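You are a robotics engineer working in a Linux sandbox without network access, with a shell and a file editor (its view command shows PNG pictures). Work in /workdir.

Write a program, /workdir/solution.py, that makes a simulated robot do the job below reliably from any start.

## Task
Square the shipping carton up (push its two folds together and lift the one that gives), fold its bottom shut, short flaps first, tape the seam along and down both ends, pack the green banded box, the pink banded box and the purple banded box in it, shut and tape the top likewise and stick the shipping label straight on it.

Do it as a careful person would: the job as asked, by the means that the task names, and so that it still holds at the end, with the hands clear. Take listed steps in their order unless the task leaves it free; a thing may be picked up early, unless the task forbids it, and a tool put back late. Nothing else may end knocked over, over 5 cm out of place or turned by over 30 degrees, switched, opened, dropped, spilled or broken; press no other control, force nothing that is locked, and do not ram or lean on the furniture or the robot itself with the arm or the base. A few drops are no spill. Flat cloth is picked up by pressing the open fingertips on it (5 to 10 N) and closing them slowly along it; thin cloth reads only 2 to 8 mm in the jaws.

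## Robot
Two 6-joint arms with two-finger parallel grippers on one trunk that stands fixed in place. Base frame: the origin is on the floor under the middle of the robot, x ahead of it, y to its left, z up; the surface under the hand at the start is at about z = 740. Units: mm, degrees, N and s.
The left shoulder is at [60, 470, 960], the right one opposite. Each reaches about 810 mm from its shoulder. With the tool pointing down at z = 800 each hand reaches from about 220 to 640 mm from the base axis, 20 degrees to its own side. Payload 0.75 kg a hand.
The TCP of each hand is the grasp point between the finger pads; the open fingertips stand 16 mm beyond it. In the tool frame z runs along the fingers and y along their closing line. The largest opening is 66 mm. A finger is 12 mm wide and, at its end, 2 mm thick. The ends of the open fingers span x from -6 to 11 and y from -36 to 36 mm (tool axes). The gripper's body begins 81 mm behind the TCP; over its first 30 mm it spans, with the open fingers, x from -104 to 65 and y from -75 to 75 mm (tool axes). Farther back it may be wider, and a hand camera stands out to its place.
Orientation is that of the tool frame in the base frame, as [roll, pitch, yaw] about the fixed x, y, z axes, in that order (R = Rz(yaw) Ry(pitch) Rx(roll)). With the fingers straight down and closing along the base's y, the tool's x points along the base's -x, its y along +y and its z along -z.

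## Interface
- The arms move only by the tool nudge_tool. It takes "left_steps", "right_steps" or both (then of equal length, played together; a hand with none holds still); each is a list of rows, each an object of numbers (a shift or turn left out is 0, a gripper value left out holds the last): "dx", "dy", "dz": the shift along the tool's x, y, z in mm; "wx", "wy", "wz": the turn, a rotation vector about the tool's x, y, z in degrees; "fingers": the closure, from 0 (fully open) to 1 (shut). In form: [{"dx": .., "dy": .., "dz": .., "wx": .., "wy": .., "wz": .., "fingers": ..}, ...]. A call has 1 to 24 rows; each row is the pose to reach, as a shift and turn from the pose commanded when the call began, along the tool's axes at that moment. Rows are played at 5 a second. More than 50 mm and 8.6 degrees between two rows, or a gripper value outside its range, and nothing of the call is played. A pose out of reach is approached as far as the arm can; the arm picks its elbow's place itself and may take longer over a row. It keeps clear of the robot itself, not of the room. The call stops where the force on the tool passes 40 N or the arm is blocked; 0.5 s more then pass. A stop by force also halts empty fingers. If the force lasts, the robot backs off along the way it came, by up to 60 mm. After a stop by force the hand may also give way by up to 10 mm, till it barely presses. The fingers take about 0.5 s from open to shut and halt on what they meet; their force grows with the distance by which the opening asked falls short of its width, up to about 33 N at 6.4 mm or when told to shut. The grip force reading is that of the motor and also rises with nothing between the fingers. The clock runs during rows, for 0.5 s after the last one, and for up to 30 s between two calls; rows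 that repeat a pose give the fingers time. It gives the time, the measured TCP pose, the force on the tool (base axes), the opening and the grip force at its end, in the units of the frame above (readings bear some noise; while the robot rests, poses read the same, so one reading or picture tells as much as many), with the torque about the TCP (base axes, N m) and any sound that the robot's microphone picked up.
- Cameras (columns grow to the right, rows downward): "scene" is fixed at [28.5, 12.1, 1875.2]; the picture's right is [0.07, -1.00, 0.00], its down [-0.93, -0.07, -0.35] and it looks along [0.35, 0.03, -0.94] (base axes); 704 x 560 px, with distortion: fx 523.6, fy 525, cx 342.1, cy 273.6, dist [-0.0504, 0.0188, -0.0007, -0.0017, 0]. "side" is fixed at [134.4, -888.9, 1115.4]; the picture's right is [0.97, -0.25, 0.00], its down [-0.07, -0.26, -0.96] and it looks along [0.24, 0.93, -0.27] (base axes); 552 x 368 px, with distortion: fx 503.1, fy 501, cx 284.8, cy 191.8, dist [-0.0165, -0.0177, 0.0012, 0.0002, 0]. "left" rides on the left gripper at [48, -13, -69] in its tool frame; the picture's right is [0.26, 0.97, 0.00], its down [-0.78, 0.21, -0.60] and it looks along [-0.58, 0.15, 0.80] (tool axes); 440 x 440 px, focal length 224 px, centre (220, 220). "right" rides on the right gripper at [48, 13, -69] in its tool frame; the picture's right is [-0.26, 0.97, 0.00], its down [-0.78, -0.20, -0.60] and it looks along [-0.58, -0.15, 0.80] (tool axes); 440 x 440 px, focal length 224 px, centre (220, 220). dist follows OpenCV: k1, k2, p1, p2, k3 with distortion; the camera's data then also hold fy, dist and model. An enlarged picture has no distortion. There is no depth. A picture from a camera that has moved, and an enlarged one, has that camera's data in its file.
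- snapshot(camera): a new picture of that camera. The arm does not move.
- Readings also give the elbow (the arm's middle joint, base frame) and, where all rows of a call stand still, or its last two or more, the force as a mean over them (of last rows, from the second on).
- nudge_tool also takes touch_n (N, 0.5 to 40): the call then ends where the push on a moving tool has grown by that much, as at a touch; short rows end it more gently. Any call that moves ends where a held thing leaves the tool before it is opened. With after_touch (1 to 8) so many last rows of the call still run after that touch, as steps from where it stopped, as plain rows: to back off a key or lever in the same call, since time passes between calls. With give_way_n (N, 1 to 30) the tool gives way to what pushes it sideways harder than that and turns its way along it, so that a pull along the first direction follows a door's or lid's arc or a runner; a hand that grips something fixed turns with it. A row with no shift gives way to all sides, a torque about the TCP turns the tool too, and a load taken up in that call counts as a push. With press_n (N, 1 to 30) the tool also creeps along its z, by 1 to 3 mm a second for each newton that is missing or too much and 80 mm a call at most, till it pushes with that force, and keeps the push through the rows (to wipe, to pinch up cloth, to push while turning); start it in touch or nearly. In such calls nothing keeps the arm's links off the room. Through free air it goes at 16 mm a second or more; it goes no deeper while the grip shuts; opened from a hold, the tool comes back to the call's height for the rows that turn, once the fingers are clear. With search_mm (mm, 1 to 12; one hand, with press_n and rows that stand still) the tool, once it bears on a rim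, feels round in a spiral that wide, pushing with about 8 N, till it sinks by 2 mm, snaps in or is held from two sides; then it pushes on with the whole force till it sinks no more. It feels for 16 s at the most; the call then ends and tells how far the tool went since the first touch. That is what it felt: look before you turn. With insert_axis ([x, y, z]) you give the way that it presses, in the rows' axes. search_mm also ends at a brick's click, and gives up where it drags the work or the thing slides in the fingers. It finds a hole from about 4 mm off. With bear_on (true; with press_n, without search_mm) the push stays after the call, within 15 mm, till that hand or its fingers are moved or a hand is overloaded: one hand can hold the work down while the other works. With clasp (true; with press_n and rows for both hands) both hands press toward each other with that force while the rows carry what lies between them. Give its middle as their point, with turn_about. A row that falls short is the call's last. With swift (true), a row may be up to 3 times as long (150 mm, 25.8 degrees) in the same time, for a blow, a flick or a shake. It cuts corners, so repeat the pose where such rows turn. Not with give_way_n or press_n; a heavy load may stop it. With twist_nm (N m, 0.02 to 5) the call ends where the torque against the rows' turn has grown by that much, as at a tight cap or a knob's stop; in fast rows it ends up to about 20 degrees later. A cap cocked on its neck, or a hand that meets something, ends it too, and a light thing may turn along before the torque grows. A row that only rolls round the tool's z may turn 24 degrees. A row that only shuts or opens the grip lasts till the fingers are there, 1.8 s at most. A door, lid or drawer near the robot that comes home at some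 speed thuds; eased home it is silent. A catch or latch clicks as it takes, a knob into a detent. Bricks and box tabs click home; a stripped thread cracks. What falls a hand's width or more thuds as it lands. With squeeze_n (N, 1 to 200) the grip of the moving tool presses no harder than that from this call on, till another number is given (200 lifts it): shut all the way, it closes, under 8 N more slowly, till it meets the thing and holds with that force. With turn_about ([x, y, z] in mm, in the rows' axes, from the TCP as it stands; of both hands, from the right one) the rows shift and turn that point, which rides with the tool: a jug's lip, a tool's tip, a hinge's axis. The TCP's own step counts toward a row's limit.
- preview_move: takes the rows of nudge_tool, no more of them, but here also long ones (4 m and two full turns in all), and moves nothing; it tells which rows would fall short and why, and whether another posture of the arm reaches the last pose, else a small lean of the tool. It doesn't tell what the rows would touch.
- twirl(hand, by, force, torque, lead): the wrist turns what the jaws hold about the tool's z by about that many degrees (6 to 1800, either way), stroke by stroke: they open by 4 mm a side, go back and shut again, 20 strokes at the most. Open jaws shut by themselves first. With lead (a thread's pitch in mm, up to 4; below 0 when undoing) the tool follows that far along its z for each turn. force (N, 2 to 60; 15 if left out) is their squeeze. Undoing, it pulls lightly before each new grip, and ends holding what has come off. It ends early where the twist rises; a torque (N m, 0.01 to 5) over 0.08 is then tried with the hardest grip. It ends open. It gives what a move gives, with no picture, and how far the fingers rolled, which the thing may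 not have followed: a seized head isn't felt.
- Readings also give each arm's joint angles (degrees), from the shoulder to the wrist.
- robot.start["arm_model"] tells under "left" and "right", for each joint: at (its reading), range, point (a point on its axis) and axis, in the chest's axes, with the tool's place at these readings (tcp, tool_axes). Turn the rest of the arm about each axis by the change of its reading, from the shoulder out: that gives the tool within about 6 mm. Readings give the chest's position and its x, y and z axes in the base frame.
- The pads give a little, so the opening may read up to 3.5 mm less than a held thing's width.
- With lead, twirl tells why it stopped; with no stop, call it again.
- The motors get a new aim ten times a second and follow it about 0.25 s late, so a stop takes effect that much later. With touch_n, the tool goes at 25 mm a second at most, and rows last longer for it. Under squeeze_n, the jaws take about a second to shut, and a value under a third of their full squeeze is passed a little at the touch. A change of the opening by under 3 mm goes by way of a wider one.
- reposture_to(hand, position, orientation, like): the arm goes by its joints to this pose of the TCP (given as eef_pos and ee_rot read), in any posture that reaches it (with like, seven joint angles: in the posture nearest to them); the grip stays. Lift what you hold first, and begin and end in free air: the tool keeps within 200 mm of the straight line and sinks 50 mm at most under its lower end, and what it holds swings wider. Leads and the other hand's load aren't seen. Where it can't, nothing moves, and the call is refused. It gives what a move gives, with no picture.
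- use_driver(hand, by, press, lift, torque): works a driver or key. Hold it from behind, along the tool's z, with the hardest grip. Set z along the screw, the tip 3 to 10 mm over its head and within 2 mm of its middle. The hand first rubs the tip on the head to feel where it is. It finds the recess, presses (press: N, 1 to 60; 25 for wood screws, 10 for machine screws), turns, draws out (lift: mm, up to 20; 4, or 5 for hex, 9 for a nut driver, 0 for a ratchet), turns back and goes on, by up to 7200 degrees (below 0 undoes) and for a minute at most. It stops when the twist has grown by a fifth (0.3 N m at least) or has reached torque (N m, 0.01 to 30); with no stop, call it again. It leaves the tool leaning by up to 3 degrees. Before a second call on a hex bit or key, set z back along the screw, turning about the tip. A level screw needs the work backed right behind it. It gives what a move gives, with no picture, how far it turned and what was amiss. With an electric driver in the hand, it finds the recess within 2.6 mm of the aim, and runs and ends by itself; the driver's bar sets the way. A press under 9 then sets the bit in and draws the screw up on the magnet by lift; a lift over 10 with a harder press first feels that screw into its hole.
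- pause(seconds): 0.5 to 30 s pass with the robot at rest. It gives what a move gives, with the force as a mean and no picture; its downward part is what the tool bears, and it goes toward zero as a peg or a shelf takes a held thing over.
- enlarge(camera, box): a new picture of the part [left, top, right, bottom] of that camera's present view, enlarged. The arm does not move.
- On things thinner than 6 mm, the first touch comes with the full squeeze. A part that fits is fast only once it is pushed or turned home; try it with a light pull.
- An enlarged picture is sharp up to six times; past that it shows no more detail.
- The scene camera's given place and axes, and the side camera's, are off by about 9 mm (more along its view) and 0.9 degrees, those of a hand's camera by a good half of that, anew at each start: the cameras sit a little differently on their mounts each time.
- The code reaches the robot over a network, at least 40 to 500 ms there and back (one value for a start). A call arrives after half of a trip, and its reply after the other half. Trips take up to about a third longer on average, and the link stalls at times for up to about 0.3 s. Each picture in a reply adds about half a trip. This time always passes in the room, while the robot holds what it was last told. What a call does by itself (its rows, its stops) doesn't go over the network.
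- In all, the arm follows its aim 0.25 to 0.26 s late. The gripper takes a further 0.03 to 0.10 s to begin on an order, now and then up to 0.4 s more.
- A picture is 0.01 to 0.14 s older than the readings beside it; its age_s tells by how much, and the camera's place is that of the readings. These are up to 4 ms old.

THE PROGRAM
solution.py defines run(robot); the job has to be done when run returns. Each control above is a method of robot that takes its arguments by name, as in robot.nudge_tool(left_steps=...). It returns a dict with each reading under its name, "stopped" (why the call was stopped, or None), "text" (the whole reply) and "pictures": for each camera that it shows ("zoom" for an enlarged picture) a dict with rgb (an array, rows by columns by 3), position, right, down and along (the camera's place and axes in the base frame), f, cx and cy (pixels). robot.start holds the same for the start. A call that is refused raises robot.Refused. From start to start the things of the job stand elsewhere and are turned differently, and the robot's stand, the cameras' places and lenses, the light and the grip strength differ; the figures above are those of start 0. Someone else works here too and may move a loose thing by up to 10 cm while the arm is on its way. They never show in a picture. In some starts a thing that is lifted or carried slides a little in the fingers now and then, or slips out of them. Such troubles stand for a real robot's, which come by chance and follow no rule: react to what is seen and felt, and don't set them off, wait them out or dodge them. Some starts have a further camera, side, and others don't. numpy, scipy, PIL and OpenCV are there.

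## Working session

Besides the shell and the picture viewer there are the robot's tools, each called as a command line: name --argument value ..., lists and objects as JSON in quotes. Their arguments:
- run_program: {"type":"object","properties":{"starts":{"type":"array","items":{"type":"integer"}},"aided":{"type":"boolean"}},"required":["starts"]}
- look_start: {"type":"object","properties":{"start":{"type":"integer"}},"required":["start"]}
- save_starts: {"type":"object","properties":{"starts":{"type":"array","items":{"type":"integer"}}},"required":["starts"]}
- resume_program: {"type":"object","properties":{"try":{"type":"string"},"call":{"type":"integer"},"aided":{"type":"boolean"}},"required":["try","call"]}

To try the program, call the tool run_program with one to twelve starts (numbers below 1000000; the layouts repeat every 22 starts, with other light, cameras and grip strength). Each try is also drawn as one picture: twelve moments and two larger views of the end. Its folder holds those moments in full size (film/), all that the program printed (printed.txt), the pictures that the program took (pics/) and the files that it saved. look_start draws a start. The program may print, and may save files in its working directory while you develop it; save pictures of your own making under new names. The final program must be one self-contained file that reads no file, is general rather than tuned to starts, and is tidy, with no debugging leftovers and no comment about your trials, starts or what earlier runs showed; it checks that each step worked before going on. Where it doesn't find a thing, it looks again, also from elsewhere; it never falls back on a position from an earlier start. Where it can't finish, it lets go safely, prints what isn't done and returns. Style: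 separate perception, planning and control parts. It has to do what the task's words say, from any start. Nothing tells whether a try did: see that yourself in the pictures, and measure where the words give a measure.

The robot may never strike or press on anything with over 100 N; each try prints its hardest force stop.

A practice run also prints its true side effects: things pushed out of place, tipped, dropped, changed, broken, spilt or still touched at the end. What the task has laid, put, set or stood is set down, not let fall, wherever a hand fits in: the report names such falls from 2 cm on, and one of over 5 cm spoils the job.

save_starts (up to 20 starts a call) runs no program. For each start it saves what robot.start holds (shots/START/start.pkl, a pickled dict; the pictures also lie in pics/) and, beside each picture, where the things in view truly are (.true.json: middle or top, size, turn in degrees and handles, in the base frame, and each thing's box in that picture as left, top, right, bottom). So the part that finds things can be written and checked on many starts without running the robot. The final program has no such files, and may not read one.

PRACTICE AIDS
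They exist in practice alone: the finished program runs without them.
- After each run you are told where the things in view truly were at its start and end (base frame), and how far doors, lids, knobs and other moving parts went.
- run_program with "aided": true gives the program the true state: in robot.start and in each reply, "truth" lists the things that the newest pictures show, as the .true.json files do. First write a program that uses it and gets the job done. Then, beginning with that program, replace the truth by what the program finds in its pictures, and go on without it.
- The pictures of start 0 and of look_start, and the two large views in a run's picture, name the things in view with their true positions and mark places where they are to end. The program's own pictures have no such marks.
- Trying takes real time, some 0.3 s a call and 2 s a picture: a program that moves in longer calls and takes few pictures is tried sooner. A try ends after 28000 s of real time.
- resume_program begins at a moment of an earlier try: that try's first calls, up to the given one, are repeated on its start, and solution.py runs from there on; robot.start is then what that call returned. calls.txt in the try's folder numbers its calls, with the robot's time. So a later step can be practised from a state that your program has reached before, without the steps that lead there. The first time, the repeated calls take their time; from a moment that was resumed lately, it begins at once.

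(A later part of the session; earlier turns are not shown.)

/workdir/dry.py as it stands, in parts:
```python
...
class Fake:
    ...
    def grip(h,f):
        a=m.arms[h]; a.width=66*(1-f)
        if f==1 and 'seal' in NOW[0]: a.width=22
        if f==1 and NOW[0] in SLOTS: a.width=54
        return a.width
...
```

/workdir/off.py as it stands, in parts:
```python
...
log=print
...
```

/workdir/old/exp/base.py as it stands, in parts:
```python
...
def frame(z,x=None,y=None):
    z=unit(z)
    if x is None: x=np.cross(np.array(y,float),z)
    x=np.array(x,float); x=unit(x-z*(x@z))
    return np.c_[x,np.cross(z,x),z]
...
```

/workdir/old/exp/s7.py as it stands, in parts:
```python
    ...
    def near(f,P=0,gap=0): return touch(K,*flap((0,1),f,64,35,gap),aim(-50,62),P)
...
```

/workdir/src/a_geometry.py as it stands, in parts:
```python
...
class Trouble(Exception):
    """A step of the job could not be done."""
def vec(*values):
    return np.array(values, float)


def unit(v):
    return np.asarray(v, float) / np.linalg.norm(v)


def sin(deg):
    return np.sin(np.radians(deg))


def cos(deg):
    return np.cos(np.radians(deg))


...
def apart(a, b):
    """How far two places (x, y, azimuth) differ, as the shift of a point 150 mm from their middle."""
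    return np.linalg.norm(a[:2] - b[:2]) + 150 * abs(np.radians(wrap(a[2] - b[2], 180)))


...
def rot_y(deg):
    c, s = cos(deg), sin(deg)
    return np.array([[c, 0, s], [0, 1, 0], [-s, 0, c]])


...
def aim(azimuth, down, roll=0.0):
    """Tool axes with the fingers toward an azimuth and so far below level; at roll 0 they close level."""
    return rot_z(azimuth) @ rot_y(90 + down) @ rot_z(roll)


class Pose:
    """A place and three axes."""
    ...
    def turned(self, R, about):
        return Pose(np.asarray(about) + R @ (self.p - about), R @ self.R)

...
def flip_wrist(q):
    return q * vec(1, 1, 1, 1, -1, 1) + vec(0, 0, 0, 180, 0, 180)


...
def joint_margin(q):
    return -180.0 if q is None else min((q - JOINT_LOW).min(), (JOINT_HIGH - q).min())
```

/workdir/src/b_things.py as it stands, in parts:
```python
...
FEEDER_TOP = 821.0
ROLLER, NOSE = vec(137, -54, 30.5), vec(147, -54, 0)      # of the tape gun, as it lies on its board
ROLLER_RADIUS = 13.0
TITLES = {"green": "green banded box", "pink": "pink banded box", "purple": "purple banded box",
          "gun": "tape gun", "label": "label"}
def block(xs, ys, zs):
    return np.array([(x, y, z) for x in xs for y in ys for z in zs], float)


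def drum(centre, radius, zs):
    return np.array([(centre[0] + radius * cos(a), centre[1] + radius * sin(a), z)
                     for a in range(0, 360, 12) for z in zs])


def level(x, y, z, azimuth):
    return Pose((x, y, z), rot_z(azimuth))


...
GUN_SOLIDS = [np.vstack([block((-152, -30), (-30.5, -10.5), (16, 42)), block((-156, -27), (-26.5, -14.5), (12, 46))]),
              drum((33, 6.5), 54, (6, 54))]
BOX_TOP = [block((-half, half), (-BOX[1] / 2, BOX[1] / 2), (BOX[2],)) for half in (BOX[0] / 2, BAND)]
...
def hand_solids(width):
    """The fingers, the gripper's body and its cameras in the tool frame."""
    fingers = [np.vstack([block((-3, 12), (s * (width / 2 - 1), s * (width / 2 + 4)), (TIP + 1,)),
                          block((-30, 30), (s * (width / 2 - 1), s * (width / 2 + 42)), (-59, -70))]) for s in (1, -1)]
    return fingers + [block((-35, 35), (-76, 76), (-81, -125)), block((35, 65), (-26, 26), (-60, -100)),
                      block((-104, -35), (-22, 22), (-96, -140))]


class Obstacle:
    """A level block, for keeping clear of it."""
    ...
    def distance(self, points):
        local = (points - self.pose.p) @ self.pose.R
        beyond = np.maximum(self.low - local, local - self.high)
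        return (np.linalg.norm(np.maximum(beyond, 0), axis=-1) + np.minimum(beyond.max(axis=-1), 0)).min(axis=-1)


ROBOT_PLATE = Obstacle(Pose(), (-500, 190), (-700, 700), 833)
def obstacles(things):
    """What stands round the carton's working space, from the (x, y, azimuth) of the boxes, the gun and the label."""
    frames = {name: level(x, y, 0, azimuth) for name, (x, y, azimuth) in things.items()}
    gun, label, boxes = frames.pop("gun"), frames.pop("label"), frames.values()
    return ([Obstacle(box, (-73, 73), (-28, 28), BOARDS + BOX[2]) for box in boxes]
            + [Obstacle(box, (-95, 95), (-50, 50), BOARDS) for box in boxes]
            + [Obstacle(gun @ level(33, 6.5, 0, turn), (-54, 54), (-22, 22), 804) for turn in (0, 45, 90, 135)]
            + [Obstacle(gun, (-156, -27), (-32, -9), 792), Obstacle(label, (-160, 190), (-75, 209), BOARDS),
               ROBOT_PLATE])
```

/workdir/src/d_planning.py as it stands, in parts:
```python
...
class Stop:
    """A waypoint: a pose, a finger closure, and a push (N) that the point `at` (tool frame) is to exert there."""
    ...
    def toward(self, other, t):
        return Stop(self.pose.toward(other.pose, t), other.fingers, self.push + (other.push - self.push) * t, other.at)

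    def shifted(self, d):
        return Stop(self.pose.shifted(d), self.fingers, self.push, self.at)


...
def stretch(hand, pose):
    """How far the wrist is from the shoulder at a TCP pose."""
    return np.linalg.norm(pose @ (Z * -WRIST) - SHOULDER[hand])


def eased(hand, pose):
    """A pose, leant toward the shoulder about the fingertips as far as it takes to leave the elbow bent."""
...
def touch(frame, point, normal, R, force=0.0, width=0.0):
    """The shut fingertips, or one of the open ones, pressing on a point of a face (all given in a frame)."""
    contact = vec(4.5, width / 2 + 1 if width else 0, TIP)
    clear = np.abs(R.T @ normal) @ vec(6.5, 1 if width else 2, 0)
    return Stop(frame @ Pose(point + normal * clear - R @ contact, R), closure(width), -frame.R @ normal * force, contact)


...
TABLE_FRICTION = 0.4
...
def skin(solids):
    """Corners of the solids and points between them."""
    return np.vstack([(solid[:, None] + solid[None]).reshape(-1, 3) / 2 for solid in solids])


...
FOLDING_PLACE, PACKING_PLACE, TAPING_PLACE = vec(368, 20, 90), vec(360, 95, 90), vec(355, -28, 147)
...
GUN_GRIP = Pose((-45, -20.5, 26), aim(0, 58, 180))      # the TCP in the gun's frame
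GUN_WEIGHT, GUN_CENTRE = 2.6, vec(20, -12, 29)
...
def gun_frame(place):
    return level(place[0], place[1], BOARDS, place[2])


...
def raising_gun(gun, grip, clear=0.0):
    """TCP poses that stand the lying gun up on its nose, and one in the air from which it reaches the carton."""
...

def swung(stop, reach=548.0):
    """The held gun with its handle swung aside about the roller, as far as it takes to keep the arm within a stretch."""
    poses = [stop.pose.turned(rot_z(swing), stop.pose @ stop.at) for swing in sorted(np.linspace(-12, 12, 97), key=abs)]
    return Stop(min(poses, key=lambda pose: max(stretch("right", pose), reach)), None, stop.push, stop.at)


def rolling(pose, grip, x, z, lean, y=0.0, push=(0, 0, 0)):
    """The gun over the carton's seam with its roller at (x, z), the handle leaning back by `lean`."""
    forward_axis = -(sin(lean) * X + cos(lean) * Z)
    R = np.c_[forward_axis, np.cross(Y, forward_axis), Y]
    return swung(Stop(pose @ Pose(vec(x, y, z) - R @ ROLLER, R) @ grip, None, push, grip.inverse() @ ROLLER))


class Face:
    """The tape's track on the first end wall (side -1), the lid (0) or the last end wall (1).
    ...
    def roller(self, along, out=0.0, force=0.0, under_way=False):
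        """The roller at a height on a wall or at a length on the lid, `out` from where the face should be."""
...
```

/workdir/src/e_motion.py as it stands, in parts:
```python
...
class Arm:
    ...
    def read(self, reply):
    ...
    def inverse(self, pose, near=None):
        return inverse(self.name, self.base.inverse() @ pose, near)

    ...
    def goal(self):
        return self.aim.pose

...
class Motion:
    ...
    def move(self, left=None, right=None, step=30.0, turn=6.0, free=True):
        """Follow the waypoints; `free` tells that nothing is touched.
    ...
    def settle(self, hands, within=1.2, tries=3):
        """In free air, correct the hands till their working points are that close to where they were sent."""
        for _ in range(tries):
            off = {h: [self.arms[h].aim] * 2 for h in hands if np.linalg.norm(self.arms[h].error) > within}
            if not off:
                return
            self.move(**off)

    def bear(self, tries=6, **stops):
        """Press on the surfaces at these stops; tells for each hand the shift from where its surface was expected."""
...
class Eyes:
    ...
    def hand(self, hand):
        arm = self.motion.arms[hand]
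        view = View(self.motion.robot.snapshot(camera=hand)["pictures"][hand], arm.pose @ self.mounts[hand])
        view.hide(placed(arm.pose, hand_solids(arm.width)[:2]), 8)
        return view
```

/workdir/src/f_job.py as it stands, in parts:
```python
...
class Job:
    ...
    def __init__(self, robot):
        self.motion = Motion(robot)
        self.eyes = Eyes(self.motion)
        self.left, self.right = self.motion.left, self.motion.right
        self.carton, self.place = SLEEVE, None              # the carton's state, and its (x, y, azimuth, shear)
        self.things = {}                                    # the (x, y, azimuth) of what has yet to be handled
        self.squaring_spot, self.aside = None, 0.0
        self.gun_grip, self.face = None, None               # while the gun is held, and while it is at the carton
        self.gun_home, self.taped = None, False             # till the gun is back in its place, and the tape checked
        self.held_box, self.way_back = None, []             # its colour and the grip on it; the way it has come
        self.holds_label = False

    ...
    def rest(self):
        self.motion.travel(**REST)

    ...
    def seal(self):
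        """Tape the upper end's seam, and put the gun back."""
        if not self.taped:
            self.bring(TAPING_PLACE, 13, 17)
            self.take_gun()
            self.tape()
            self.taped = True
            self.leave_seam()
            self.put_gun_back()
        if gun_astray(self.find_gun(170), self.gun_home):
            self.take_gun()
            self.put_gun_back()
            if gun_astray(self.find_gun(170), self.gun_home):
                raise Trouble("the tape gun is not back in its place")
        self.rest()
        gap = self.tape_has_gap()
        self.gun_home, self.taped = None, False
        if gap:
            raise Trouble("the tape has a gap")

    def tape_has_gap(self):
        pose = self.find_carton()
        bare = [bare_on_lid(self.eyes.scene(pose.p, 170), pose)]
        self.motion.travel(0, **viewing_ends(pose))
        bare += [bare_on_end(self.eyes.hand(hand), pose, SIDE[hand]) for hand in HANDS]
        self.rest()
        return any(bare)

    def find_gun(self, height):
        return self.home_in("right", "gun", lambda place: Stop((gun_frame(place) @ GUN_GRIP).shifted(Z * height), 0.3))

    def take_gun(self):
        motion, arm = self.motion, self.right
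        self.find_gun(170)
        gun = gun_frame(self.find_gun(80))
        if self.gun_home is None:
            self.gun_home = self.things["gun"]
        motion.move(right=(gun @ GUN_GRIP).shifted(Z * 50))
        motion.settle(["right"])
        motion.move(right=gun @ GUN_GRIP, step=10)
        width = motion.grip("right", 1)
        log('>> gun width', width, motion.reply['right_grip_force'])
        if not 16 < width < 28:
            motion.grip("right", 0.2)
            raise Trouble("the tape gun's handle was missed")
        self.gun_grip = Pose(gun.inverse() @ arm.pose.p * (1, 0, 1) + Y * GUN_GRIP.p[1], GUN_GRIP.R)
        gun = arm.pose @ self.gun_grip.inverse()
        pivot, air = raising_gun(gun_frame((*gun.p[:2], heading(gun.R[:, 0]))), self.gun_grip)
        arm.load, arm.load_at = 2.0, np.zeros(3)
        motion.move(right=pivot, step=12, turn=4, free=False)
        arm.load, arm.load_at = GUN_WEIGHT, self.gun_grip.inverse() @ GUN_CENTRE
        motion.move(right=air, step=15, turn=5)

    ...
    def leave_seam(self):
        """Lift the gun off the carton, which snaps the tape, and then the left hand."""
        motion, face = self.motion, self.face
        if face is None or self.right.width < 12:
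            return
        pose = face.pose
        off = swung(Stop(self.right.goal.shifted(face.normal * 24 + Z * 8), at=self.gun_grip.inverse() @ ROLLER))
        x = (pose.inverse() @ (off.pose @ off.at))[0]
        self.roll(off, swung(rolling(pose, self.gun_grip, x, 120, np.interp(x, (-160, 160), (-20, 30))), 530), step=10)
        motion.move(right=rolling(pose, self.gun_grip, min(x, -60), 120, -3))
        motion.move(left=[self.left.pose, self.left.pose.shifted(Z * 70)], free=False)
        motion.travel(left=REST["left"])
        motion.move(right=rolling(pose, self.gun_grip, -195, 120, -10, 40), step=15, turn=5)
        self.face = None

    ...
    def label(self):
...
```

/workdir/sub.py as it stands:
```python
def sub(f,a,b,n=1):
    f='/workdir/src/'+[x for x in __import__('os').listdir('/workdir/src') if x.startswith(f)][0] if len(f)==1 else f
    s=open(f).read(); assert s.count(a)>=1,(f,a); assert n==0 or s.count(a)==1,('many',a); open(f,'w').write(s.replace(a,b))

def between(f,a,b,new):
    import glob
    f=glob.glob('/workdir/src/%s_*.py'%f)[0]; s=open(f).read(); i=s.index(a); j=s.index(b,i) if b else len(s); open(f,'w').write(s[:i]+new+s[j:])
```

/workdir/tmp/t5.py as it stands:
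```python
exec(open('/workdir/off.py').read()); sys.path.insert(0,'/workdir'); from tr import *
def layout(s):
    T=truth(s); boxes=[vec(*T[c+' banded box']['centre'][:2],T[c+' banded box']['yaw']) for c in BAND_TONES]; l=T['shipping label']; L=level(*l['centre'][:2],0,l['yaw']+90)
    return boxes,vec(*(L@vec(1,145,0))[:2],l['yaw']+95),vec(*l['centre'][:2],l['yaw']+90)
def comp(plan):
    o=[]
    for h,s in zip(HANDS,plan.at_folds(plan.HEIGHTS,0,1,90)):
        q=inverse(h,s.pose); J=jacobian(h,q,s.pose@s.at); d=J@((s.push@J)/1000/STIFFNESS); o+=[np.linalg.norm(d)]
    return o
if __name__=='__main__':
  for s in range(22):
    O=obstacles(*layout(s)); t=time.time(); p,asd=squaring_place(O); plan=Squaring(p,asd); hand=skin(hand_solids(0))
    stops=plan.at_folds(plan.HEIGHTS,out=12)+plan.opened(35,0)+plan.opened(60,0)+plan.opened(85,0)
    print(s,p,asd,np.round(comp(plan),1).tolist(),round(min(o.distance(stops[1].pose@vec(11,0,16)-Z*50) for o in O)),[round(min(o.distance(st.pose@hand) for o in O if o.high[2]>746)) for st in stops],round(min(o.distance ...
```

```bash
cd /workdir && cat off.py | head; cat > tmp/gr.py <<'P'
exec(open('/workdir/tmp/t5.py').read().split("if __name__")[0])
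def U(s): return np.unique(skin(s).round(),axis=0)
OPENH,SHUTH=U(hand_solids(46)),U(hand_solids(20))
GP=np.vstack([U(GUN_SOLIDS[:1]),GUN_SOLIDS[1],drum(ROLLER,13,(4,54))])
def parts(place,label,carton):
    L=level(*label[:2],0,label[2])
    O={'feeder':Obstacle(L,(-25,84),(-60,60),821),'label':Obstacle(L,(-57,0),(-38,38),821),'plate':ROBOT_PLATE,'carton':Obstacle(level(*carton[:2],0,carton[2]),(-124,124),(-86,86),1000)}
    g=gun_frame(place); pivot,air=raising_gun(g,GUN_GRIP)
    A=g@GUN_GRIP@OPENH; B=np.vstack([p@SHUTH for p in pivot]); C=np.vstack([p@GUN_GRIP.inverse()@GP for p in pivot])
    return {k:[round(o.distance(x)) for x in (A,B,C)] for k,o in O.items()}
if __name__=='__main__':
  print(len(OPENH),len(GP))
  for s in range(22):
    b,g,l=layout(s); print(s,g.round(),l.round(),parts(g,l,TAPING_PLACE))
  b,g,l=layout(3); L=level(*l[:2],0,l[2]); g=vec(*(L@vec(46,104,0))[:2],l[2]+5); print(parts(g,l,TAPING_PLACE))
P
python3 tmp/gr.py
```

```text
# offline access to the views saved by runs
import glob,os,sys
os.chdir('/workdir')
exec(''.join(open(f).read() for f in sorted(glob.glob('/workdir/src/[a-y]_*.py')))+open('/workdir/exp/dbg.py').read())
log=print
def load(f):
    d=pickle.load(open(f,'rb')); d['pic']['rgb']=cv2.imdecode(d['pic']['rgb'],1); v=View(d['pic'],Pose(*d['cam'])); v.hidden=cv2.imdecode(d['hidden'],0); d['view']=v; d['name']=f.split('/')[-2][:3]+'_'+f.split('/')[-2][9:]+'#'+f[-7:-4]; return d
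def views(pat,stage=None,kind=None):
    D=[load(f) for f in sorted(glob.glob('runs/%s/view_*.pkl'%pat))]
    return [d for d in D if (not stage or d['stage'] in stage.split()) and (not kind or d['kind']==kind)]
217 238
0 [ 402. -259.    7.] [ 406. -404.    2.] {'feeder': [17, 26, 30], 'label': [18, 29, 67], 'plate': [6, 6, 51], 'carton': [77, 12, 9]}
1 [ 514. -272.    5.] [ 513. -417.    0.] {'feeder': [17, 26, 21], 'label': [18, 29, 43], 'plate': [117, 117, 131], 'carton': [57, 20, 34]}
2 [ 418. -254.   -1.] [ 402. -398.   -6.] {'feeder': [17, 26, 20], 'label': [18, 29, 64], 'plate': [20, 20, 63], 'carton': [53, 21, 21]}
3 [ 416. -258.   -2.] [ 397. -402.   -7.] {'feeder': [17, 26, 20], 'label': [18, 29, 63], 'plate': [17, 17, 61], 'carton': [56, 26, 27]}
4 [ 426. -263.    1.] [ 415. -408.   -4.] {'feeder': [17, 26, 16], 'label': [18, 29, 64], 'plate': [29, 29, 70], 'carton': [59, 25, 27]}
5 [ 395. -260.    7.] [ 399. -405.    2.] {'feeder': [17, 26, 34], 'label': [18, 29, 67], 'plate': [3, 3, 46], 'carton': [82, 12, 10]}
6 [ 449. -254.    5.] [ 448. -399.    0.] {'feeder': [17, 26, 21], 'label': [18, 29, 57], 'plate': [52, 52, 89], 'carton': [44, 9, 14]}
7 [ 415. -267.   -1.] [ 399. -411.   -6.] {'feeder': [17, 26, 22], 'label': [18, 29, 64], 'plate': [17, 17, 60], 'carton': [65, 32, 33]}
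8 [ 404. -264.    4.] [ 400. -409.   -1.] {'feeder': [17, 26, 29], 'label': [18, 29, 66], 'plate': [7, 7, 52], 'carton': [76, 23, 20]}
9 [ 414. -272.    5.] [ 413. -417.    0.] {'feeder': [17, 26, 23], 'label': [18, 29, 66], 'plate': [17, 17, 61], 'carton': [79, 27, 26]}
10 [ 380. -262.   18.] [ 412. -404.   13.] {'feeder': [17, 27, 24], 'label': [18, 33, 64], 'plate': [3, 3, 45], 'carton': [107, 8, 5]}
11 [ 409. -277.    7.] [ 413. -422.    2.] {'feeder': [17, 26, 26], 'label': [18, 29, 66], 'plate': [13, 13, 57], 'carton': [88, 28, 25]}
12 [ 421. -277.    4.] [ 417. -422.   -1.] {'feeder': [17, 26, 20], 'label': [18, 29, 65], 'plate': [24, 24, 66], 'carton': [78, 33, 33]}
13 [ 406. -257.   -1.] [ 390. -401.   -6.] {'feeder': [17, 26, 23], 'label': [18, 29, 64], 'plate': [8, 8, 53], 'carton': [62, 24, 23]}
14 [ 414. -272.    5.] [ 413. -417.    0.] {'feeder': [17, 26, 23], 'label': [18, 29, 66], 'plate': [17, 17, 61], 'carton': [79, 27, 26]}
15 [ 414. -272.    5.] [ 413. -417.    0.] {'feeder': [17, 26, 23], 'label': [18, 29, 66], 'plate': [17, 17, 61], 'carton': [79, 27, 26]}
16 [ 460. -268.    3.] [ 454. -413.   -2.] {'feeder': [17, 26, 17], 'label': [18, 29, 50], 'plate': [63, 63, 96], 'carton': [50, 23, 30]}
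17 [ 404. -261.    9.] [ 413. -406.    4.] {'feeder': [17, 26, 29], 'label': [18, 29, 67], 'plate': [9, 9, 54], 'carton': [81, 10, 6]}
18 [ 412. -276.    5.] [ 411. -421.    0.] {'feeder': [17, 26, 24], 'label': [18, 29, 66], 'plate': [15, 15, 59], 'carton': [83, 31, 29]}
19 [ 414. -272.    5.] [ 413. -417.    0.] {'feeder': [17, 26, 23], 'label': [18, 29, 66], 'plate': [17, 17, 61], 'carton': [79, 27, 26]}
20 [ 399. -264.   19.] [ 433. -405.   14.] {'feeder': [17, 38, 13], 'label': [18, 42, 63], 'plate': [13, 5, 50], 'carton': [100, 10, 7]}
21 [ 416. -260.    3.] [ 410. -405.   -2.] {'feeder': [17, 26, 21], 'label': [18, 29, 65], 'plate': [19, 19, 62], 'carton': [65, 20, 19]}
{'feeder': [-24, -13, -23], 'label': [-9, -8, 28], 'plate': [57, 57, 93], 'carton': [80, 68, 74]}
```

```bash
cd /workdir && python3 dry.py 9 3 0 | grep "seal" | cut -c1-200; sed -n 1,3p runs/085_start229/calls.txt | cut -c1-300; sed -n 495,545p runs/085_start229/calls.txt | cut -c1-160; sed -n 141,174p src/a_geometry.py
```

```text
seal r carton n3 1@0 1@3 1@9 | tape: motion.move(right=lid.roller(-104, 12), step=4, turn=4)
seal2 gun-plate n3 7@0 7@3 7@9 | leave_seam: self.roll(off, swung(rolling(pose, self.gun_grip, x, 120, np
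seal2 l q5 n3 13@0 13@3 13@9 | carry: motion.together([carrying(frame, force, lift=lift) for frame
seal2 r carton n3 1@0 1@3 1@9 | tape: motion.move(right=lid.roller(-104, 12), step=4, turn=4)
1 3.8 s nudge_tool
2 3.9 s enlarge
3 8.7 s nudge_tool
495 965.3 s enlarge
496 965.5 s enlarge
497 969.3 s nudge_tool
498 969.4 s snapshot
499 969.5 s snapshot
500 973.6 s nudge_tool
501 974.9 s nudge_tool
502 977.1 s nudge_tool
503 977.2 s enlarge
504 982.5 s nudge_tool
505 982.6 s snapshot
506 984.8 s nudge_tool
507 984.9 s snapshot
508 986.0 s nudge_tool
509 987.0 s nudge_tool
510 988.1 s nudge_tool
511 989.1 s nudge_tool
512 990.8 s nudge_tool
513 992.2 s nudge_tool
514 997.2 s nudge_tool
515 999.8 s nudge_tool
516 999.9 s enlarge
517 1003.6 s nudge_tool
518 1006.5 s nudge_tool
519 1006.6 s enlarge
520 1007.7 s nudge_tool
521 1008.7 s nudge_tool
522 1009.7 s nudge_tool
523 1012.7 s nudge_tool
524 1014.2 s nudge_tool
525 1015.0 s nudge_tool
526 1015.8 s nudge_tool
527 1019.6 s nudge_tool
528 1020.4 s nudge_tool
529 1020.5 s enlarge
530 1022.5 s nudge_tool
531 1023.7 s nudge_tool
532 1024.5 s nudge_tool
533 1026.5 s nudge_tool
534 1028.2 s nudge_tool
535 1030.0 s nudge_tool
536 1035.0 s nudge_tool
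537 1040.4 s nudge_tool
538 1044.6 s nudge_tool
539 1045.6 s nudge_tool
540 1047.2 s nudge_tool
541 1047.9 s nudge_tool
542 1049.3 s nudge_tool
543 1050.7 s nudge_tool
544 1052.1 s nudge_tool
545 1057.3 s nudge_tool
def inverse(hand, pose, near=None):
    """The joint angles for a TCP pose, in the posture nearest to `near`; None beyond the arm's length."""
    w = pose.p - WRIST * pose.R[:, 2] - SHOULDER[hand]
    flat, reach, upper = np.hypot(w[0], w[1]), np.linalg.norm(w), np.linalg.norm(UPPER_ARM)
    c = (reach ** 2 + upper ** 2 - FOREARM ** 2) / (2 * reach * upper)
    if abs(c) > 1:
        return None
    rise = np.degrees(np.arctan2(w[2], flat) + np.arccos(c))
    slope = heading((flat - upper * cos(rise), w[2] - upper * sin(rise)))
    lean = 90 - rise - heading((UPPER_ARM[2], UPPER_ARM[0]))
    M = (rot_z(heading(w)) @ rot_y(-slope)).T @ pose.R @ FLANGE.T
    s = MIRROR[hand]
    q = vec(s * heading(w), lean, 90 - slope - lean, s * heading((-M[2, 0], M[1, 0])),
            np.degrees(np.arccos(np.clip(M[0, 0], -1, 1))), s * heading((M[0, 2], M[0, 1])))
    if near is None:
        return q
    options = [near + wrap(c - near) for c in (q, flip_wrist(q))]
    return min(options, key=lambda c: np.abs(c - near).sum())


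def jacobian(hand, q, point):
    """How a point that rides with the tool moves (mm) for one radian at each joint."""
    s = MIRROR[hand]
    elbow, wrist, R = arm_points(hand, q)
    level, along = rot_z(s * q[0]) @ Y, (wrist - elbow) / FOREARM
    bend = from_rotvec(along * s * q[3]) @ level
    joints = ((s * Z, SHOULDER[hand]), (level, SHOULDER[hand]), (level, elbow),
              (s * along, wrist), (bend, wrist), (s * R[:, 2], wrist))
    return np.array([np.cross(axis, point - origin) for axis, origin in joints]).T


def joint_margin(q):
    return -180.0 if q is None else min((q - JOINT_LOW).min(), (JOINT_HIGH - q).min())
```

```bash
cd /workdir && cat > tmp/ls.py <<'P'
exec(open('/workdir/off.py').read())
import itertools
np.set_printoptions(precision=0)
def rows(pose,grip,x0,f):
    a=f(pose,grip,x0); out=[]
    for p,q in zip(a,a[1:]):
        for t in np.linspace(0,1,9): out.append(p.pose.toward(q.pose,t))
    return out
def cur(pose,grip,x):
    face=Face(pose,grip,1); g=face.roller(8,0,5).pose
    off=swung(Stop(g.shifted(face.normal*24+Z*8),at=grip.inverse()@ROLLER)); x=(pose.inverse()@(off.pose@off.at))[0]
    return [off,swung(rolling(pose,grip,x,120,np.interp(x,(-160,160),(-20,30))),530),rolling(pose,grip,min(x,-60),120,-3),rolling(pose,grip,-195,120,-10,40)]
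if __name__=='__main__':
  for z in (806,888):
   for place in ((355,-28,147),(370,-15,141),(340,-28,153),(365,-45,155)):
    for pv in (-8,0,8):
        pose=level(*place[:2],z,place[2]); grip=Pose().turned(rot_y(pv),GUN_GRIP.p).inverse()@GUN_GRIP
        R=rows(pose,grip,0,cur); near=None; M=[]
        for r in R:
            q=inverse('right',r,near); near=q if q is not None else near; M.append((joint_margin(q),stretch('right',r),q,r.p))
        k=int(np.argmin([m[0] for m in M])); print(z,place,pv,k,'margin %.0f'%M[k][0],'maxstretch %.0f'%max(m[1] for m in M),M[k][2],M[k][3])
P
python3 tmp/ls.py
```

```text
806 (355, -28, 147) -8 0 margin 20 maxstretch 523 [105.  50.  72. -93.  68.  51.] [ 92. 148. 921.]
806 (355, -28, 147) 0 0 margin 17 maxstretch 547 [105.  53.  62. -85.  74.  43.] [ 91. 148. 921.]
806 (355, -28, 147) 8 0 margin 17 maxstretch 548 [106.  53.  62. -80.  77.  40.] [ 84. 136. 921.]
806 (370, -15, 141) -8 0 margin 16 maxstretch 547 [101.  54.  62. -92.  66.  46.] [118. 177. 921.]
806 (370, -15, 141) 0 0 margin 16 maxstretch 548 [102.  54.  62. -87.  68.  42.] [111. 166. 921.]
806 (370, -15, 141) 8 0 margin 17 maxstretch 547 [103.  53.  62. -83.  71.  39.] [104. 154. 921.]
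806 (340, -28, 153) -8 0 margin 27 maxstretch 494 [108.  43.  85. -97.  67.  58.] [ 60. 120. 921.]
806 (340, -28, 153) 0 0 margin 24 maxstretch 516 [109.  46.  76. -88.  72.  50.] [ 60. 120. 921.]
806 (340, -28, 153) 8 0 margin 20 maxstretch 539 [109.  50.  66. -80.  79.  42.] [ 60. 120. 921.]
806 (365, -45, 155) -8 0 margin 32 maxstretch 523 [ 106.   38.   96. -102.   65.   65.] [ 80.  93. 921.]
806 (365, -45, 155) 0 0 margin 30 maxstretch 543 [107.  40.  89. -92.  69.  57.] [ 80.  93. 921.]
806 (365, -45, 155) 8 0 margin 27 maxstretch 548 [108.  43.  81. -83.  75.  49.] [ 80.  93. 921.]
888 (355, -28, 147) -8 0 margin 20 maxstretch 540 [106.  50.  65. -94.  73.  34.] [ 76. 158. 966.]
888 (355, -28, 147) 0 0 margin 19 maxstretch 547 [107.  51.  62. -90.  77.  31.] [ 70. 149. 966.]
888 (355, -28, 147) 8 0 margin 19 maxstretch 548 [109.  51.  62. -88.  81.  29.] [ 63. 135. 966.]
888 (370, -15, 141) -8 0 margin 18 maxstretch 548 [103.  52.  62. -96.  68.  32.] [ 98. 179. 966.]
888 (370, -15, 141) 0 0 margin 19 maxstretch 547 [105.  51.  62. -93.  72.  31.] [ 90. 166. 966.]
888 (370, -15, 141) 8 0 margin 19 maxstretch 557 [106.  51.  62. -90.  75.  29.] [ 84. 153. 966.]
888 (340, -28, 153) -8 0 margin 27 maxstretch 535 [110.  43.  79. -97.  72.  41.] [ 44. 128. 966.]
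888 (340, -28, 153) 0 0 margin 23 maxstretch 548 [111.  47.  70. -91.  78.  34.] [ 44. 128. 966.]
888 (340, -28, 153) 8 0 margin 19 maxstretch 557 [111.  51.  62. -86.  84.  30.] [ 41. 123. 966.]
888 (365, -45, 155) -8 0 margin 33 maxstretch 548 [ 108.   37.   92. -102.   70.   48.] [ 63. 101. 966.]
888 (365, -45, 155) 0 0 margin 30 maxstretch 555 [109.  40.  83. -94.  76.  41.] [ 63. 101. 966.]
888 (365, -45, 155) 8 0 margin 25 maxstretch 581 [110.  45.  74. -88.  83.  35.] [ 63. 101. 966.]
```

```bash
cd /workdir && cat > tmp/ls2.py <<'P'
exec(open('/workdir/tmp/ls.py').read().split("if __name__")[0])
for place in ((355,-28,147),(365,-35,152)):
  for pv in (-20,-10,0,10,20):
    pose=level(*place[:2],806,place[2]); grip=Pose().turned(rot_y(pv),GUN_GRIP.p).inverse()@GUN_GRIP
    R=rows(pose,grip,0,cur); near=None; print(place,pv)
    for k,r in enumerate(R):
        q=inverse('right',r,near); near=q if q is not None else near
        if k in (8,13,17,26): print('   ',k,r.p,q,'%.0f %.0f'%(joint_margin(q),stretch('right',r)))
P
python3 tmp/ls2.py; ls runs/085_start229/pics | grep png | sed -n '/^50[0-9]/,/^57/p' | tr '\n' ' '
```

```text
(355, -28, 147) -20
    8 [ 171.   97. 1100.] [ 92.  14.  95. -97.  40.  77.] 56 450
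    13 [ 307.    8. 1103.] [  67.    2.  111. -128.   17.  118.] 47 392
    17 [ 444.  -80. 1106.] [  39.    4.  108. -246.   20.  244.] -71 404
    26 [ 553. -199. 1099.] [  15.   12.   97. -267.   43.  264.] -92 444
(355, -28, 147) -10
    8 [ 171.   97. 1100.] [ 93.  16.  87. -76.  46.  58.] 54 479
    13 [ 307.    8. 1103.] [ 68.   2. 104. -68.  17.  59.] 68 418
    17 [ 444.  -80. 1106.] [ 39.   3. 101.  65.  20. -68.] 67 429
    26 [ 553. -199. 1099.] [ 15.  13.  90.  72.  45. -76.] 57 469
(355, -28, 147) 0
    8 [ 171.   97. 1100.] [ 93.  19.  77. -61.  55.  43.] 51 510
    13 [ 307.    8. 1103.] [ 69.   4.  96. -38.  29.  30.] 66 448
    17 [ 444.  -80. 1106.] [ 40.   5.  93.  34.  30. -37.] 65 459
    26 [ 553. -199. 1099.] [ 16.  15.  81.  54.  51. -58.] 55 497
(355, -28, 147) 10
    8 [ 168.   92. 1100.] [ 93.  21.  70. -49.  62.  30.] 49 529
    13 [ 306.    6. 1103.] [ 69.   6.  88. -24.  41.  15.] 64 476
    17 [ 444.  -80. 1106.] [ 40.   9.  83.  21.  44. -25.] 61 492
    26 [ 553. -199. 1099.] [ 17.  19.  70.  40.  61. -46.] 51 527
(355, -28, 147) 20
    8 [ 162.   80. 1100.] [ 91.  18.  70. -38.  63.  14.] 52 529
    13 [ 303.   -0. 1103.] [ 67.   8.  81. -14.  52.   1.] 62 497
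    17 [ 444.  -80. 1106.] [ 41.  14.  71.  14.  59. -18.] 56 526
    26 [ 550. -204. 1099.] [ 19.  21.  62.  29.  70. -33.] 49 548
(365, -35, 152) -20
    8 [ 171.   73. 1100.] [  90.    8.  104. -104.   35.   83.] 62 419
    13 [ 314.   -3. 1103.] [  63.   -0.  113. -162.   12.  150.] 13 383
    17 [ 458.  -79. 1106.] [  35.    7.  103. -257.   28.  252.] -82 421
    26 [ 578. -188. 1099.] [  14.   19.   87. -272.   49.  269.] -97 480
(365, -35, 152) -10
    8 [ 171.   73. 1100.] [ 91.   9.  96. -79.  39.  60.] 61 447
    13 [ 314.   -3. 1103.] [ 64.  -0. 107. -53.   9.  41.] 70 408
    17 [ 458.  -79. 1106.] [ 36.   7.  97.  68.  28. -74.] 63 445
    26 [ 578. -188. 1099.] [ 14.  20.  79.  70.  51. -74.] 50 503
(365, -35, 152) 0
    8 [ 171.   73. 1100.] [ 92.  12.  87. -61.  48.  43.] 58 479
    13 [ 314.   -3. 1103.] [ 65.   1.  99. -25.  23.  13.] 69 438
    17 [ 458.  -79. 1106.] [ 36.   9.  88.  42.  36. -48.] 61 474
    26 [ 578. -188. 1099.] [ 15.  23.  69.  53.  58. -59.] 47 530
(365, -35, 152) 10
    8 [ 171.   73. 1100.] [ 92.  17.  76. -50.  60.  32.] 53 513
    13 [ 314.   -3. 1103.] [ 66.   5.  89. -19.  39.   7.] 65 471
    17 [ 458.  -79. 1106.] [ 37.  12.  78.  27.  48. -34.] 58 506
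    26 [ 575. -193. 1099.] [ 17.  24.  62.  40.  64. -44.] 46 548
(365, -35, 152) 20
    8 [ 167.   67. 1100.] [ 91.  18.  69. -41.  67.  20.] 52 530
    13 [ 313.   -6. 1103.] [ 65.   8.  80. -14.  53.   0.] 62 499
    17 [ 458.  -79. 1106.] [ 39.  17.  66.  18.  63. -26.] 53 539
    26 [ 571. -200. 1099.] [ 19.  26.  55.  27.  71. -30.] 44 563
```

```bash
cd /workdir && cat > tmp/e90.py <<'P'
from sub import sub
sub('b','''ROLLER_RADIUS = 13.0
''','''ROLL, ROLLER_RADIUS = vec(33, 6.5, 54), 13.0              # the middle of the roll's upper side
''')
sub('b','''              drum((33, 6.5), 54, (6, 54))]''','''              drum(ROLL, 54, (6, ROLL[2]))]''')
sub('b','''Obstacle(gun @ level(33, 6.5, 0, turn), (-54, 54)''','''Obstacle(gun @ level(*ROLL, turn), (-54, 54)''')
sub('b','''               ROBOT_PLATE])
''','''               ROBOT_PLATE])


def beside_gun(label, carton):
    """What stands tall beside the gun: the feeder, the label's free end, and the core of the carton in this frame."""
    feeder = level(label[0], label[1], 0, label[2])
    return [Obstacle(feeder, (-25, 84), (-60, 60), FEEDER_TOP), Obstacle(feeder, (-57, 0), (-38, 38), FEEDER_TOP),
            Obstacle(carton, (-105, 105), (-67, 67), 1000)]

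''')
sub('d','''def swung(stop, reach=548.0):''','''def gun_room(place, round_it):
    """How far the hand and the gun stay from the things round it, as the gun at an (x, y, azimuth) is taken and stood up."""
    gun = gun_frame(place)
    body = GUN_GRIP.inverse() @ np.vstack(GUN_SOLIDS + [drum(ROLLER, ROLLER_RADIUS, (4, 54))])
    held = np.vstack([skin(hand_solids(20)), body])
    points = np.vstack([gun @ GUN_GRIP @ skin(hand_solids(46))] + [pose @ held for pose in raising_gun(gun, GUN_GRIP)[0]])
    return min(thing.distance(points) for thing in round_it)


def roomy_place(place, round_it):
    """The nearest place for the gun that leaves the hand ample room, and the handle clear of the robot's plate."""
    places = [near for near in place + block(range(-72, 73, 8), range(-72, 73, 8), (0,)) if near[0] > 380]
    return max(places, key=lambda near: min(gun_room(near, round_it), 14) - 0.1 * apart(near, place))


def on_roll(place, force=0.0, lift=0.0, toward=(0, 0)):
    """The half-open fingertips on the roll of the lying gun, drawing it in a level direction against its friction."""
    pose = eased("right", touch(gun_frame(place), ROLL + Z * lift, Z, GUN_GRIP.R).pose)
    return Stop(pose, 0.3, vec(*toward, 0) * TABLE_FRICTION * (force + GUN_WEIGHT) - Z * force)


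def unturned(grip):
    """The grip as if the gun had not turned between the pads, with the roller where it is in the hand."""
    return Pose(ROLLER - GUN_GRIP.R @ (grip.inverse() @ ROLLER), GUN_GRIP.R)


def swung(stop, reach=548.0):''')
sub('f','''        self.gun_home, self.taped = None, False             # till the gun is back in its place, and the tape checked
''','''        self.gun_home, self.taped = None, False             # till the gun is back in its place, and the tape checked
        self.gun_found = None                               # where it lay, if it had to be drawn from there to be taken
''')
sub('f','''                raise Trouble("the tape gun is not back in its place")
        self.rest()
        gap = self.tape_has_gap()
        self.gun_home, self.taped = None, False
''','''                raise Trouble("the tape gun is not back in its place")
        if self.gun_found is not None:
            self.gun_home = self.slide_gun(self.gun_found + 0.3 * (self.gun_home - self.gun_found))
        self.rest()
        gap = self.tape_has_gap()
        self.gun_home, self.gun_found, self.taped = None, None, False
''')
sub('f','''    def take_gun(self):
        motion, arm = self.motion, self.right
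        self.find_gun(170)
        gun = gun_frame(self.find_gun(80))
        if self.gun_home is None:
            self.gun_home = self.things["gun"]
''','''    def slide_gun(self, target):
        """Draw the lying gun to an (x, y, azimuth) with the fingertips on its roll; gives where it has got to."""
        motion, place = self.motion, self.things["gun"]
        for _ in range(3):
            motion.move(right=[on_roll(place, lift=60), on_roll(place, lift=12)], step=15)
            motion.settle(["right"], 2)
            shift = motion.bear(right=on_roll(place, 7))["right"]
            self.things["gun"] = target
            motion.move(right=on_roll(target, 7, toward=unit(target[:2] - place[:2])).shifted(shift), step=5, free=False)
            motion.move(right=[on_roll(target).shifted(shift), on_roll(target, lift=12)], step=4, free=False)
            motion.move(right=on_roll(target, lift=60), step=15)
            place = self.find_gun(100)
            log('>> NOTE slid', target, place, shift)
            if np.linalg.norm(place[:2] - target[:2]) < 8:
                break
        return place

    def uncrowd_gun(self):
        """Find the gun and draw it aside if the hand has no room at it; gives its frame."""
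        self.find_gun(170)
        place, round_it = self.find_gun(80), beside_gun(self.things["label"], self.carton.pose(self.place))
        log('>> gun room', place, '%.0f' % gun_room(place, round_it))
        if gun_room(place, round_it) < 0:
            if self.gun_home is None and self.gun_found is None:
                self.gun_found = place
            place = self.slide_gun(roomy_place(place, round_it))
            if gun_room(place, round_it) < 0:
                raise Trouble("there is no room for the hand at the tape gun")
        if self.gun_home is None:
            self.gun_home = place
        return gun_frame(place)

    def take_gun(self):
        motion, arm, gun = self.motion, self.right, self.uncrowd_gun()
''')
sub('f','''        pose = face.pose
        off = swung(Stop(self.right.goal.shifted(face.normal * 24 + Z * 8), at=self.gun_grip.inverse() @ ROLLER))
''','''        pose, grip = face.pose, unturned(self.gun_grip)     # else the wrist may wind up on the way back
        off = swung(Stop(self.right.goal.shifted(face.normal * 24 + Z * 8), at=grip.inverse() @ ROLLER))
''')
sub('f','''swung(rolling(pose, self.gun_grip, x, 120, np.interp(x, (-160, 160), (-20, 30))), 530), step=10)
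        motion.move(right=rolling(pose, self.gun_grip, min(x, -60), 120, -3))''','''swung(rolling(pose, grip, x, 120, np.interp(x, (-160, 160), (-20, 30))), 530), step=10)
        motion.move(right=rolling(pose, grip, min(x, -60), 120, -3))''')
sub('f','''motion.move(right=rolling(pose, self.gun_grip, -195, 120, -10, 40), step=15, turn=5)''','''motion.move(right=rolling(pose, grip, -195, 120, -10, 40), step=15, turn=5)''')
P
PYTHONPATH=. python3 tmp/e90.py; sed -n 57,60p src/a_geometry.py
cat > tmp/gr2.py <<'P'
exec(open('/workdir/tmp/t5.py').read().split("if __name__")[0])
rng=np.random.default_rng(1); GP=np.vstack(GUN_SOLIDS+[drum(ROLLER,13,(4,54))]+[np.linspace((-156,y,20),(-27,y,20),8) for y in(-30,-10)])
C=level(*TAPING_PLACE[:2],0,TAPING_PLACE[2]); full=Obstacle(C,(-124,124),(-86,86),1000)
print('nominal',[round(gun_room(layout(s)[1],beside_gun(layout(s)[2],C))) for s in range(22)])
n=t=0
for k in range(110):
    s=k%22; b,g,l=layout(s); a=rng.uniform(0,360); r=rng.uniform(30,100); d=vec(r*cos(a),r*sin(a),rng.uniform(-6,6)); p=g+d; O=beside_gun(l,C)
    if min(o.distance(gun_frame(p)@GP) for o in O[:1]+[full,ROBOT_PLATE])<0: continue
    n+=1; r0=gun_room(p,O)
    if r0>=0: continue
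    t+=1; t0=time.time(); q=roomy_place(p,O); dt=time.time()-t0
    way=np.linspace(p,q,8); H=skin(hand_solids(46))
    print(s,d.round(),'room %.0f'%r0,'slide',(q-p)[:2],'-> %.0f'%gun_room(q,O),'path gun %.0f'%min(o.distance(gun_frame(w)@GP) for w in way for o in (O[0],full,ROBOT_PLATE)),
      'hand',[round(min(o.distance(on_roll(w).pose@H) for w in way)) for o in (O[0],full)],'margin %.0f'%min(joint_margin(inverse('right',on_roll(w,lift=h).pose)) for w in way for h in (0,60)),'q5 %.0f'%min(inverse('right',on_roll(w,lift=h).pose)[4] for w in way for h in (0,60)),'%.1fs'%dt)
print(n,t)
P
python3 tmp/gr2.py
```

```text
def apart(a, b):
    """How far two places (x, y, azimuth) differ, as the shift of a point 150 mm from their middle."""
    return np.linalg.norm(a[:2] - b[:2]) + 150 * abs(np.radians(wrap(a[2] - b[2], 180)))

nominal [17, 17, 17, 17, 16, 17, 17, 17, 17, 17, 17, 17, 17, 17, 17, 17, 17, 17, 17, 17, 13, 17]
1 [ 49. -16.  -1.] room -3 slide [-24.  16.] -> 15 path gun 23 hand [29, 54] margin 29 q5 23 0.5s
6 [14. 46.  3.] room -10 slide [  0. -40.] -> 17 path gun 31 hand [40, -24] margin 42 q5 19 0.5s
8 [ 78. -19.   0.] room -12 slide [-24.  40.] -> 14 path gun 28 hand [27, 1] margin 44 q5 18 0.5s
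16 [52. 70.  2.] room -9 slide [  0. -48.] -> 14 path gun 50 hand [54, -10] margin 35 q5 23 0.5s
2 [ 47. -37.   1.] room -19 slide [-24.  40.] -> 17 path gun 9 hand [14, 3] margin 46 q5 20 0.5s
6 [ 17. -30.   4.] room -15 slide [-32.  16.] -> 17 path gun 13 hand [16, 20] margin 39 q5 15 0.5s
10 [58. 46. -1.] room -2 slide [-32. -32.] -> 16 path gun 10 hand [42, -17] margin 41 q5 13 0.5s
16 [-13. -37.  -1.] room -24 slide [ 0. 40.] -> 16 path gun 2 hand [8, 16] margin 47 q5 17 0.5s
0 [ 83. -15.   3.] room -15 slide [-64.  24.] -> 17 path gun 21 hand [28, 1] margin 33 q5 15 0.5s
7 [ 22. -32.   3.] room -16 slide [ 0. 32.] -> 14 path gun 13 hand [16, 17] margin 48 q5 17 0.5s
12 [30. 95.  3.] room -26 slide [-24. -56.] -> 14 path gun 7 hand [65, -42] margin 41 q5 20 0.5s
17 [ 26. -18.  -2.] room -3 slide [-8. 16.] -> 14 path gun 20 hand [26, 14] margin 50 q5 16 0.4s
1 [-65.  55.   1.] room -2 slide [  0. -24.] -> 15 path gun 25 hand [83, -21] margin 44 q5 20 0.5s
8 [37. 54. -4.] room -0 slide [ -8. -16.] -> 14 path gun 17 hand [69, -26] margin 43 q5 26 0.5s
12 [ 82. -24.   2.] room -15 slide [-24.  48.] -> 14 path gun 19 hand [22, 11] margin 34 q5 16 0.5s
15 [-39. -28.  -3.] room -4 slide [ 8. 32.] -> 20 path gun 6 hand [21, 29] margin 44 q5 18 0.2s
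21 [ 39. -35.  -6.] room -21 slide [ 0. 40.] -> 14 path gun 4 hand [13, 3] margin 45 q5 21 0.5s
0 [ 16. -30.  -5.] room -8 slide [-16.  24.] -> 15 path gun 7 hand [15, 16] margin 52 q5 18 0.4s
1 [ 81. -19.  -2.] room -10 slide [-8. 40.] -> 14 path gun 27 hand [26, 70] margin 26 q5 27 0.5s
3 [ 42. -42.  -5.] room -23 slide [ 0. 48.] -> 14 path gun 1 hand [9, 0] margin 44 q5 23 0.5s
4 [ 66. -33.  -5.] room -20 slide [ 0. 48.] -> 19 path gun 12 hand [18, 5] margin 40 q5 22 0.5s
11 [  1. -35.  -4.] room -11 slide [ 0. 32.] -> 15 path gun 4 hand [11, 29] margin 48 q5 16 0.4s
14 [ 61. -13.   4.] room -7 slide [-40.  24.] -> 15 path gun 28 hand [29, 14] margin 36 q5 15 0.5s
16 [-35. -33.  -1.] room -19 slide [ 0. 32.] -> 13 path gun 6 hand [14, 20] margin 49 q5 17 0.4s
17 [ 71. -25.   1.] room -18 slide [-48.  32.] -> 17 path gun 15 hand [16, 7] margin 34 q5 14 0.5s
19 [64. 75. -6.] room -4 slide [  0. -32.] -> 15 path gun 38 hand [74, -36] margin 38 q5 27 0.5s
65 26
```

```bash
cd /workdir && cat > tmp/gr3.py <<'P'
exec(open('/workdir/tmp/t5.py').read().split("if __name__")[0])
np.set_printoptions(precision=0)
rng=np.random.default_rng(1); GP=np.vstack(GUN_SOLIDS+[drum(ROLLER,13,(4,54))]+[np.linspace((-156,y,20),(-27,y,20),8) for y in(-30,-10)])
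C=level(*TAPING_PLACE[:2],0,TAPING_PLACE[2]); full=Obstacle(C,(-124,124),(-86,86),1000); cases=[]
for k in range(110):
    s=k%22; b,g,l=layout(s); a=rng.uniform(0,360); r=rng.uniform(30,100); d=vec(r*cos(a),r*sin(a),rng.uniform(-6,6)); p=g+d; O=beside_gun(l,C)
    if min(o.distance(gun_frame(p)@GP) for o in O[:1]+[full,ROBOT_PLATE])<0 or gun_room(p,O)>=0: continue
    cases.append((p,roomy_place(p,O),O))
H=skin(hand_solids(46))
print('grasp q',inverse('right',gun_frame(layout(3)[1])@GUN_GRIP),flip_wrist(inverse('right',gun_frame(layout(3)[1])@GUN_GRIP)))
for az in (0,30,50,70,90):
  for pitch in (55,65,75):
    for roll in (0,180,-90,90):
        R=aim(az,pitch,roll); M=[]
        for p,q,O in cases:
            v=(gun_frame(p)@GUN_GRIP).shifted(Z*80); q0=inverse('right',v,vec(30,20,90,0,60,0))
            for w in (p,q):
                P=eased('right',touch(gun_frame(w),ROLL,Z,R).pose); j=inverse('right',P,q0)
                M.append((O[0].distance(P@H),full.distance(P@H),joint_margin(j),abs(j[4]),-np.abs(j-q0).max()))
        M=np.array(M).min(0)
        if M[1]>-5 and M[2]>8: print(az,pitch,roll,M)
print(q0)
P
python3 tmp/gr3.py
```

```text
grasp q [ 44.  21. 135. -91.  22. -48.] [ 44.  21. 135.  89. -22. 132.]
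50 65 90 [  -3.    1.   13.   20. -134.]
70 55 0 [  10.    6.   21.   30. -127.]
70 65 0 [  16.   -4.   19.   31. -104.]
70 75 -90 [  3.  -4.  11.  35. -83.]
70 75 90 [   3.    3.    9.   36. -148.]
90 55 0 [  10.   28.   13.   45. -114.]
90 55 90 [  -7.   34.   12.   46. -135.]
90 65 0 [  22.   12.   15.   43. -100.]
90 65 90 [  -3.   20.   14.   43. -141.]
90 75 90 [   3.    7.   15.   43. -148.]
[ 44.  18. 115. -46.  31. -99.]
```

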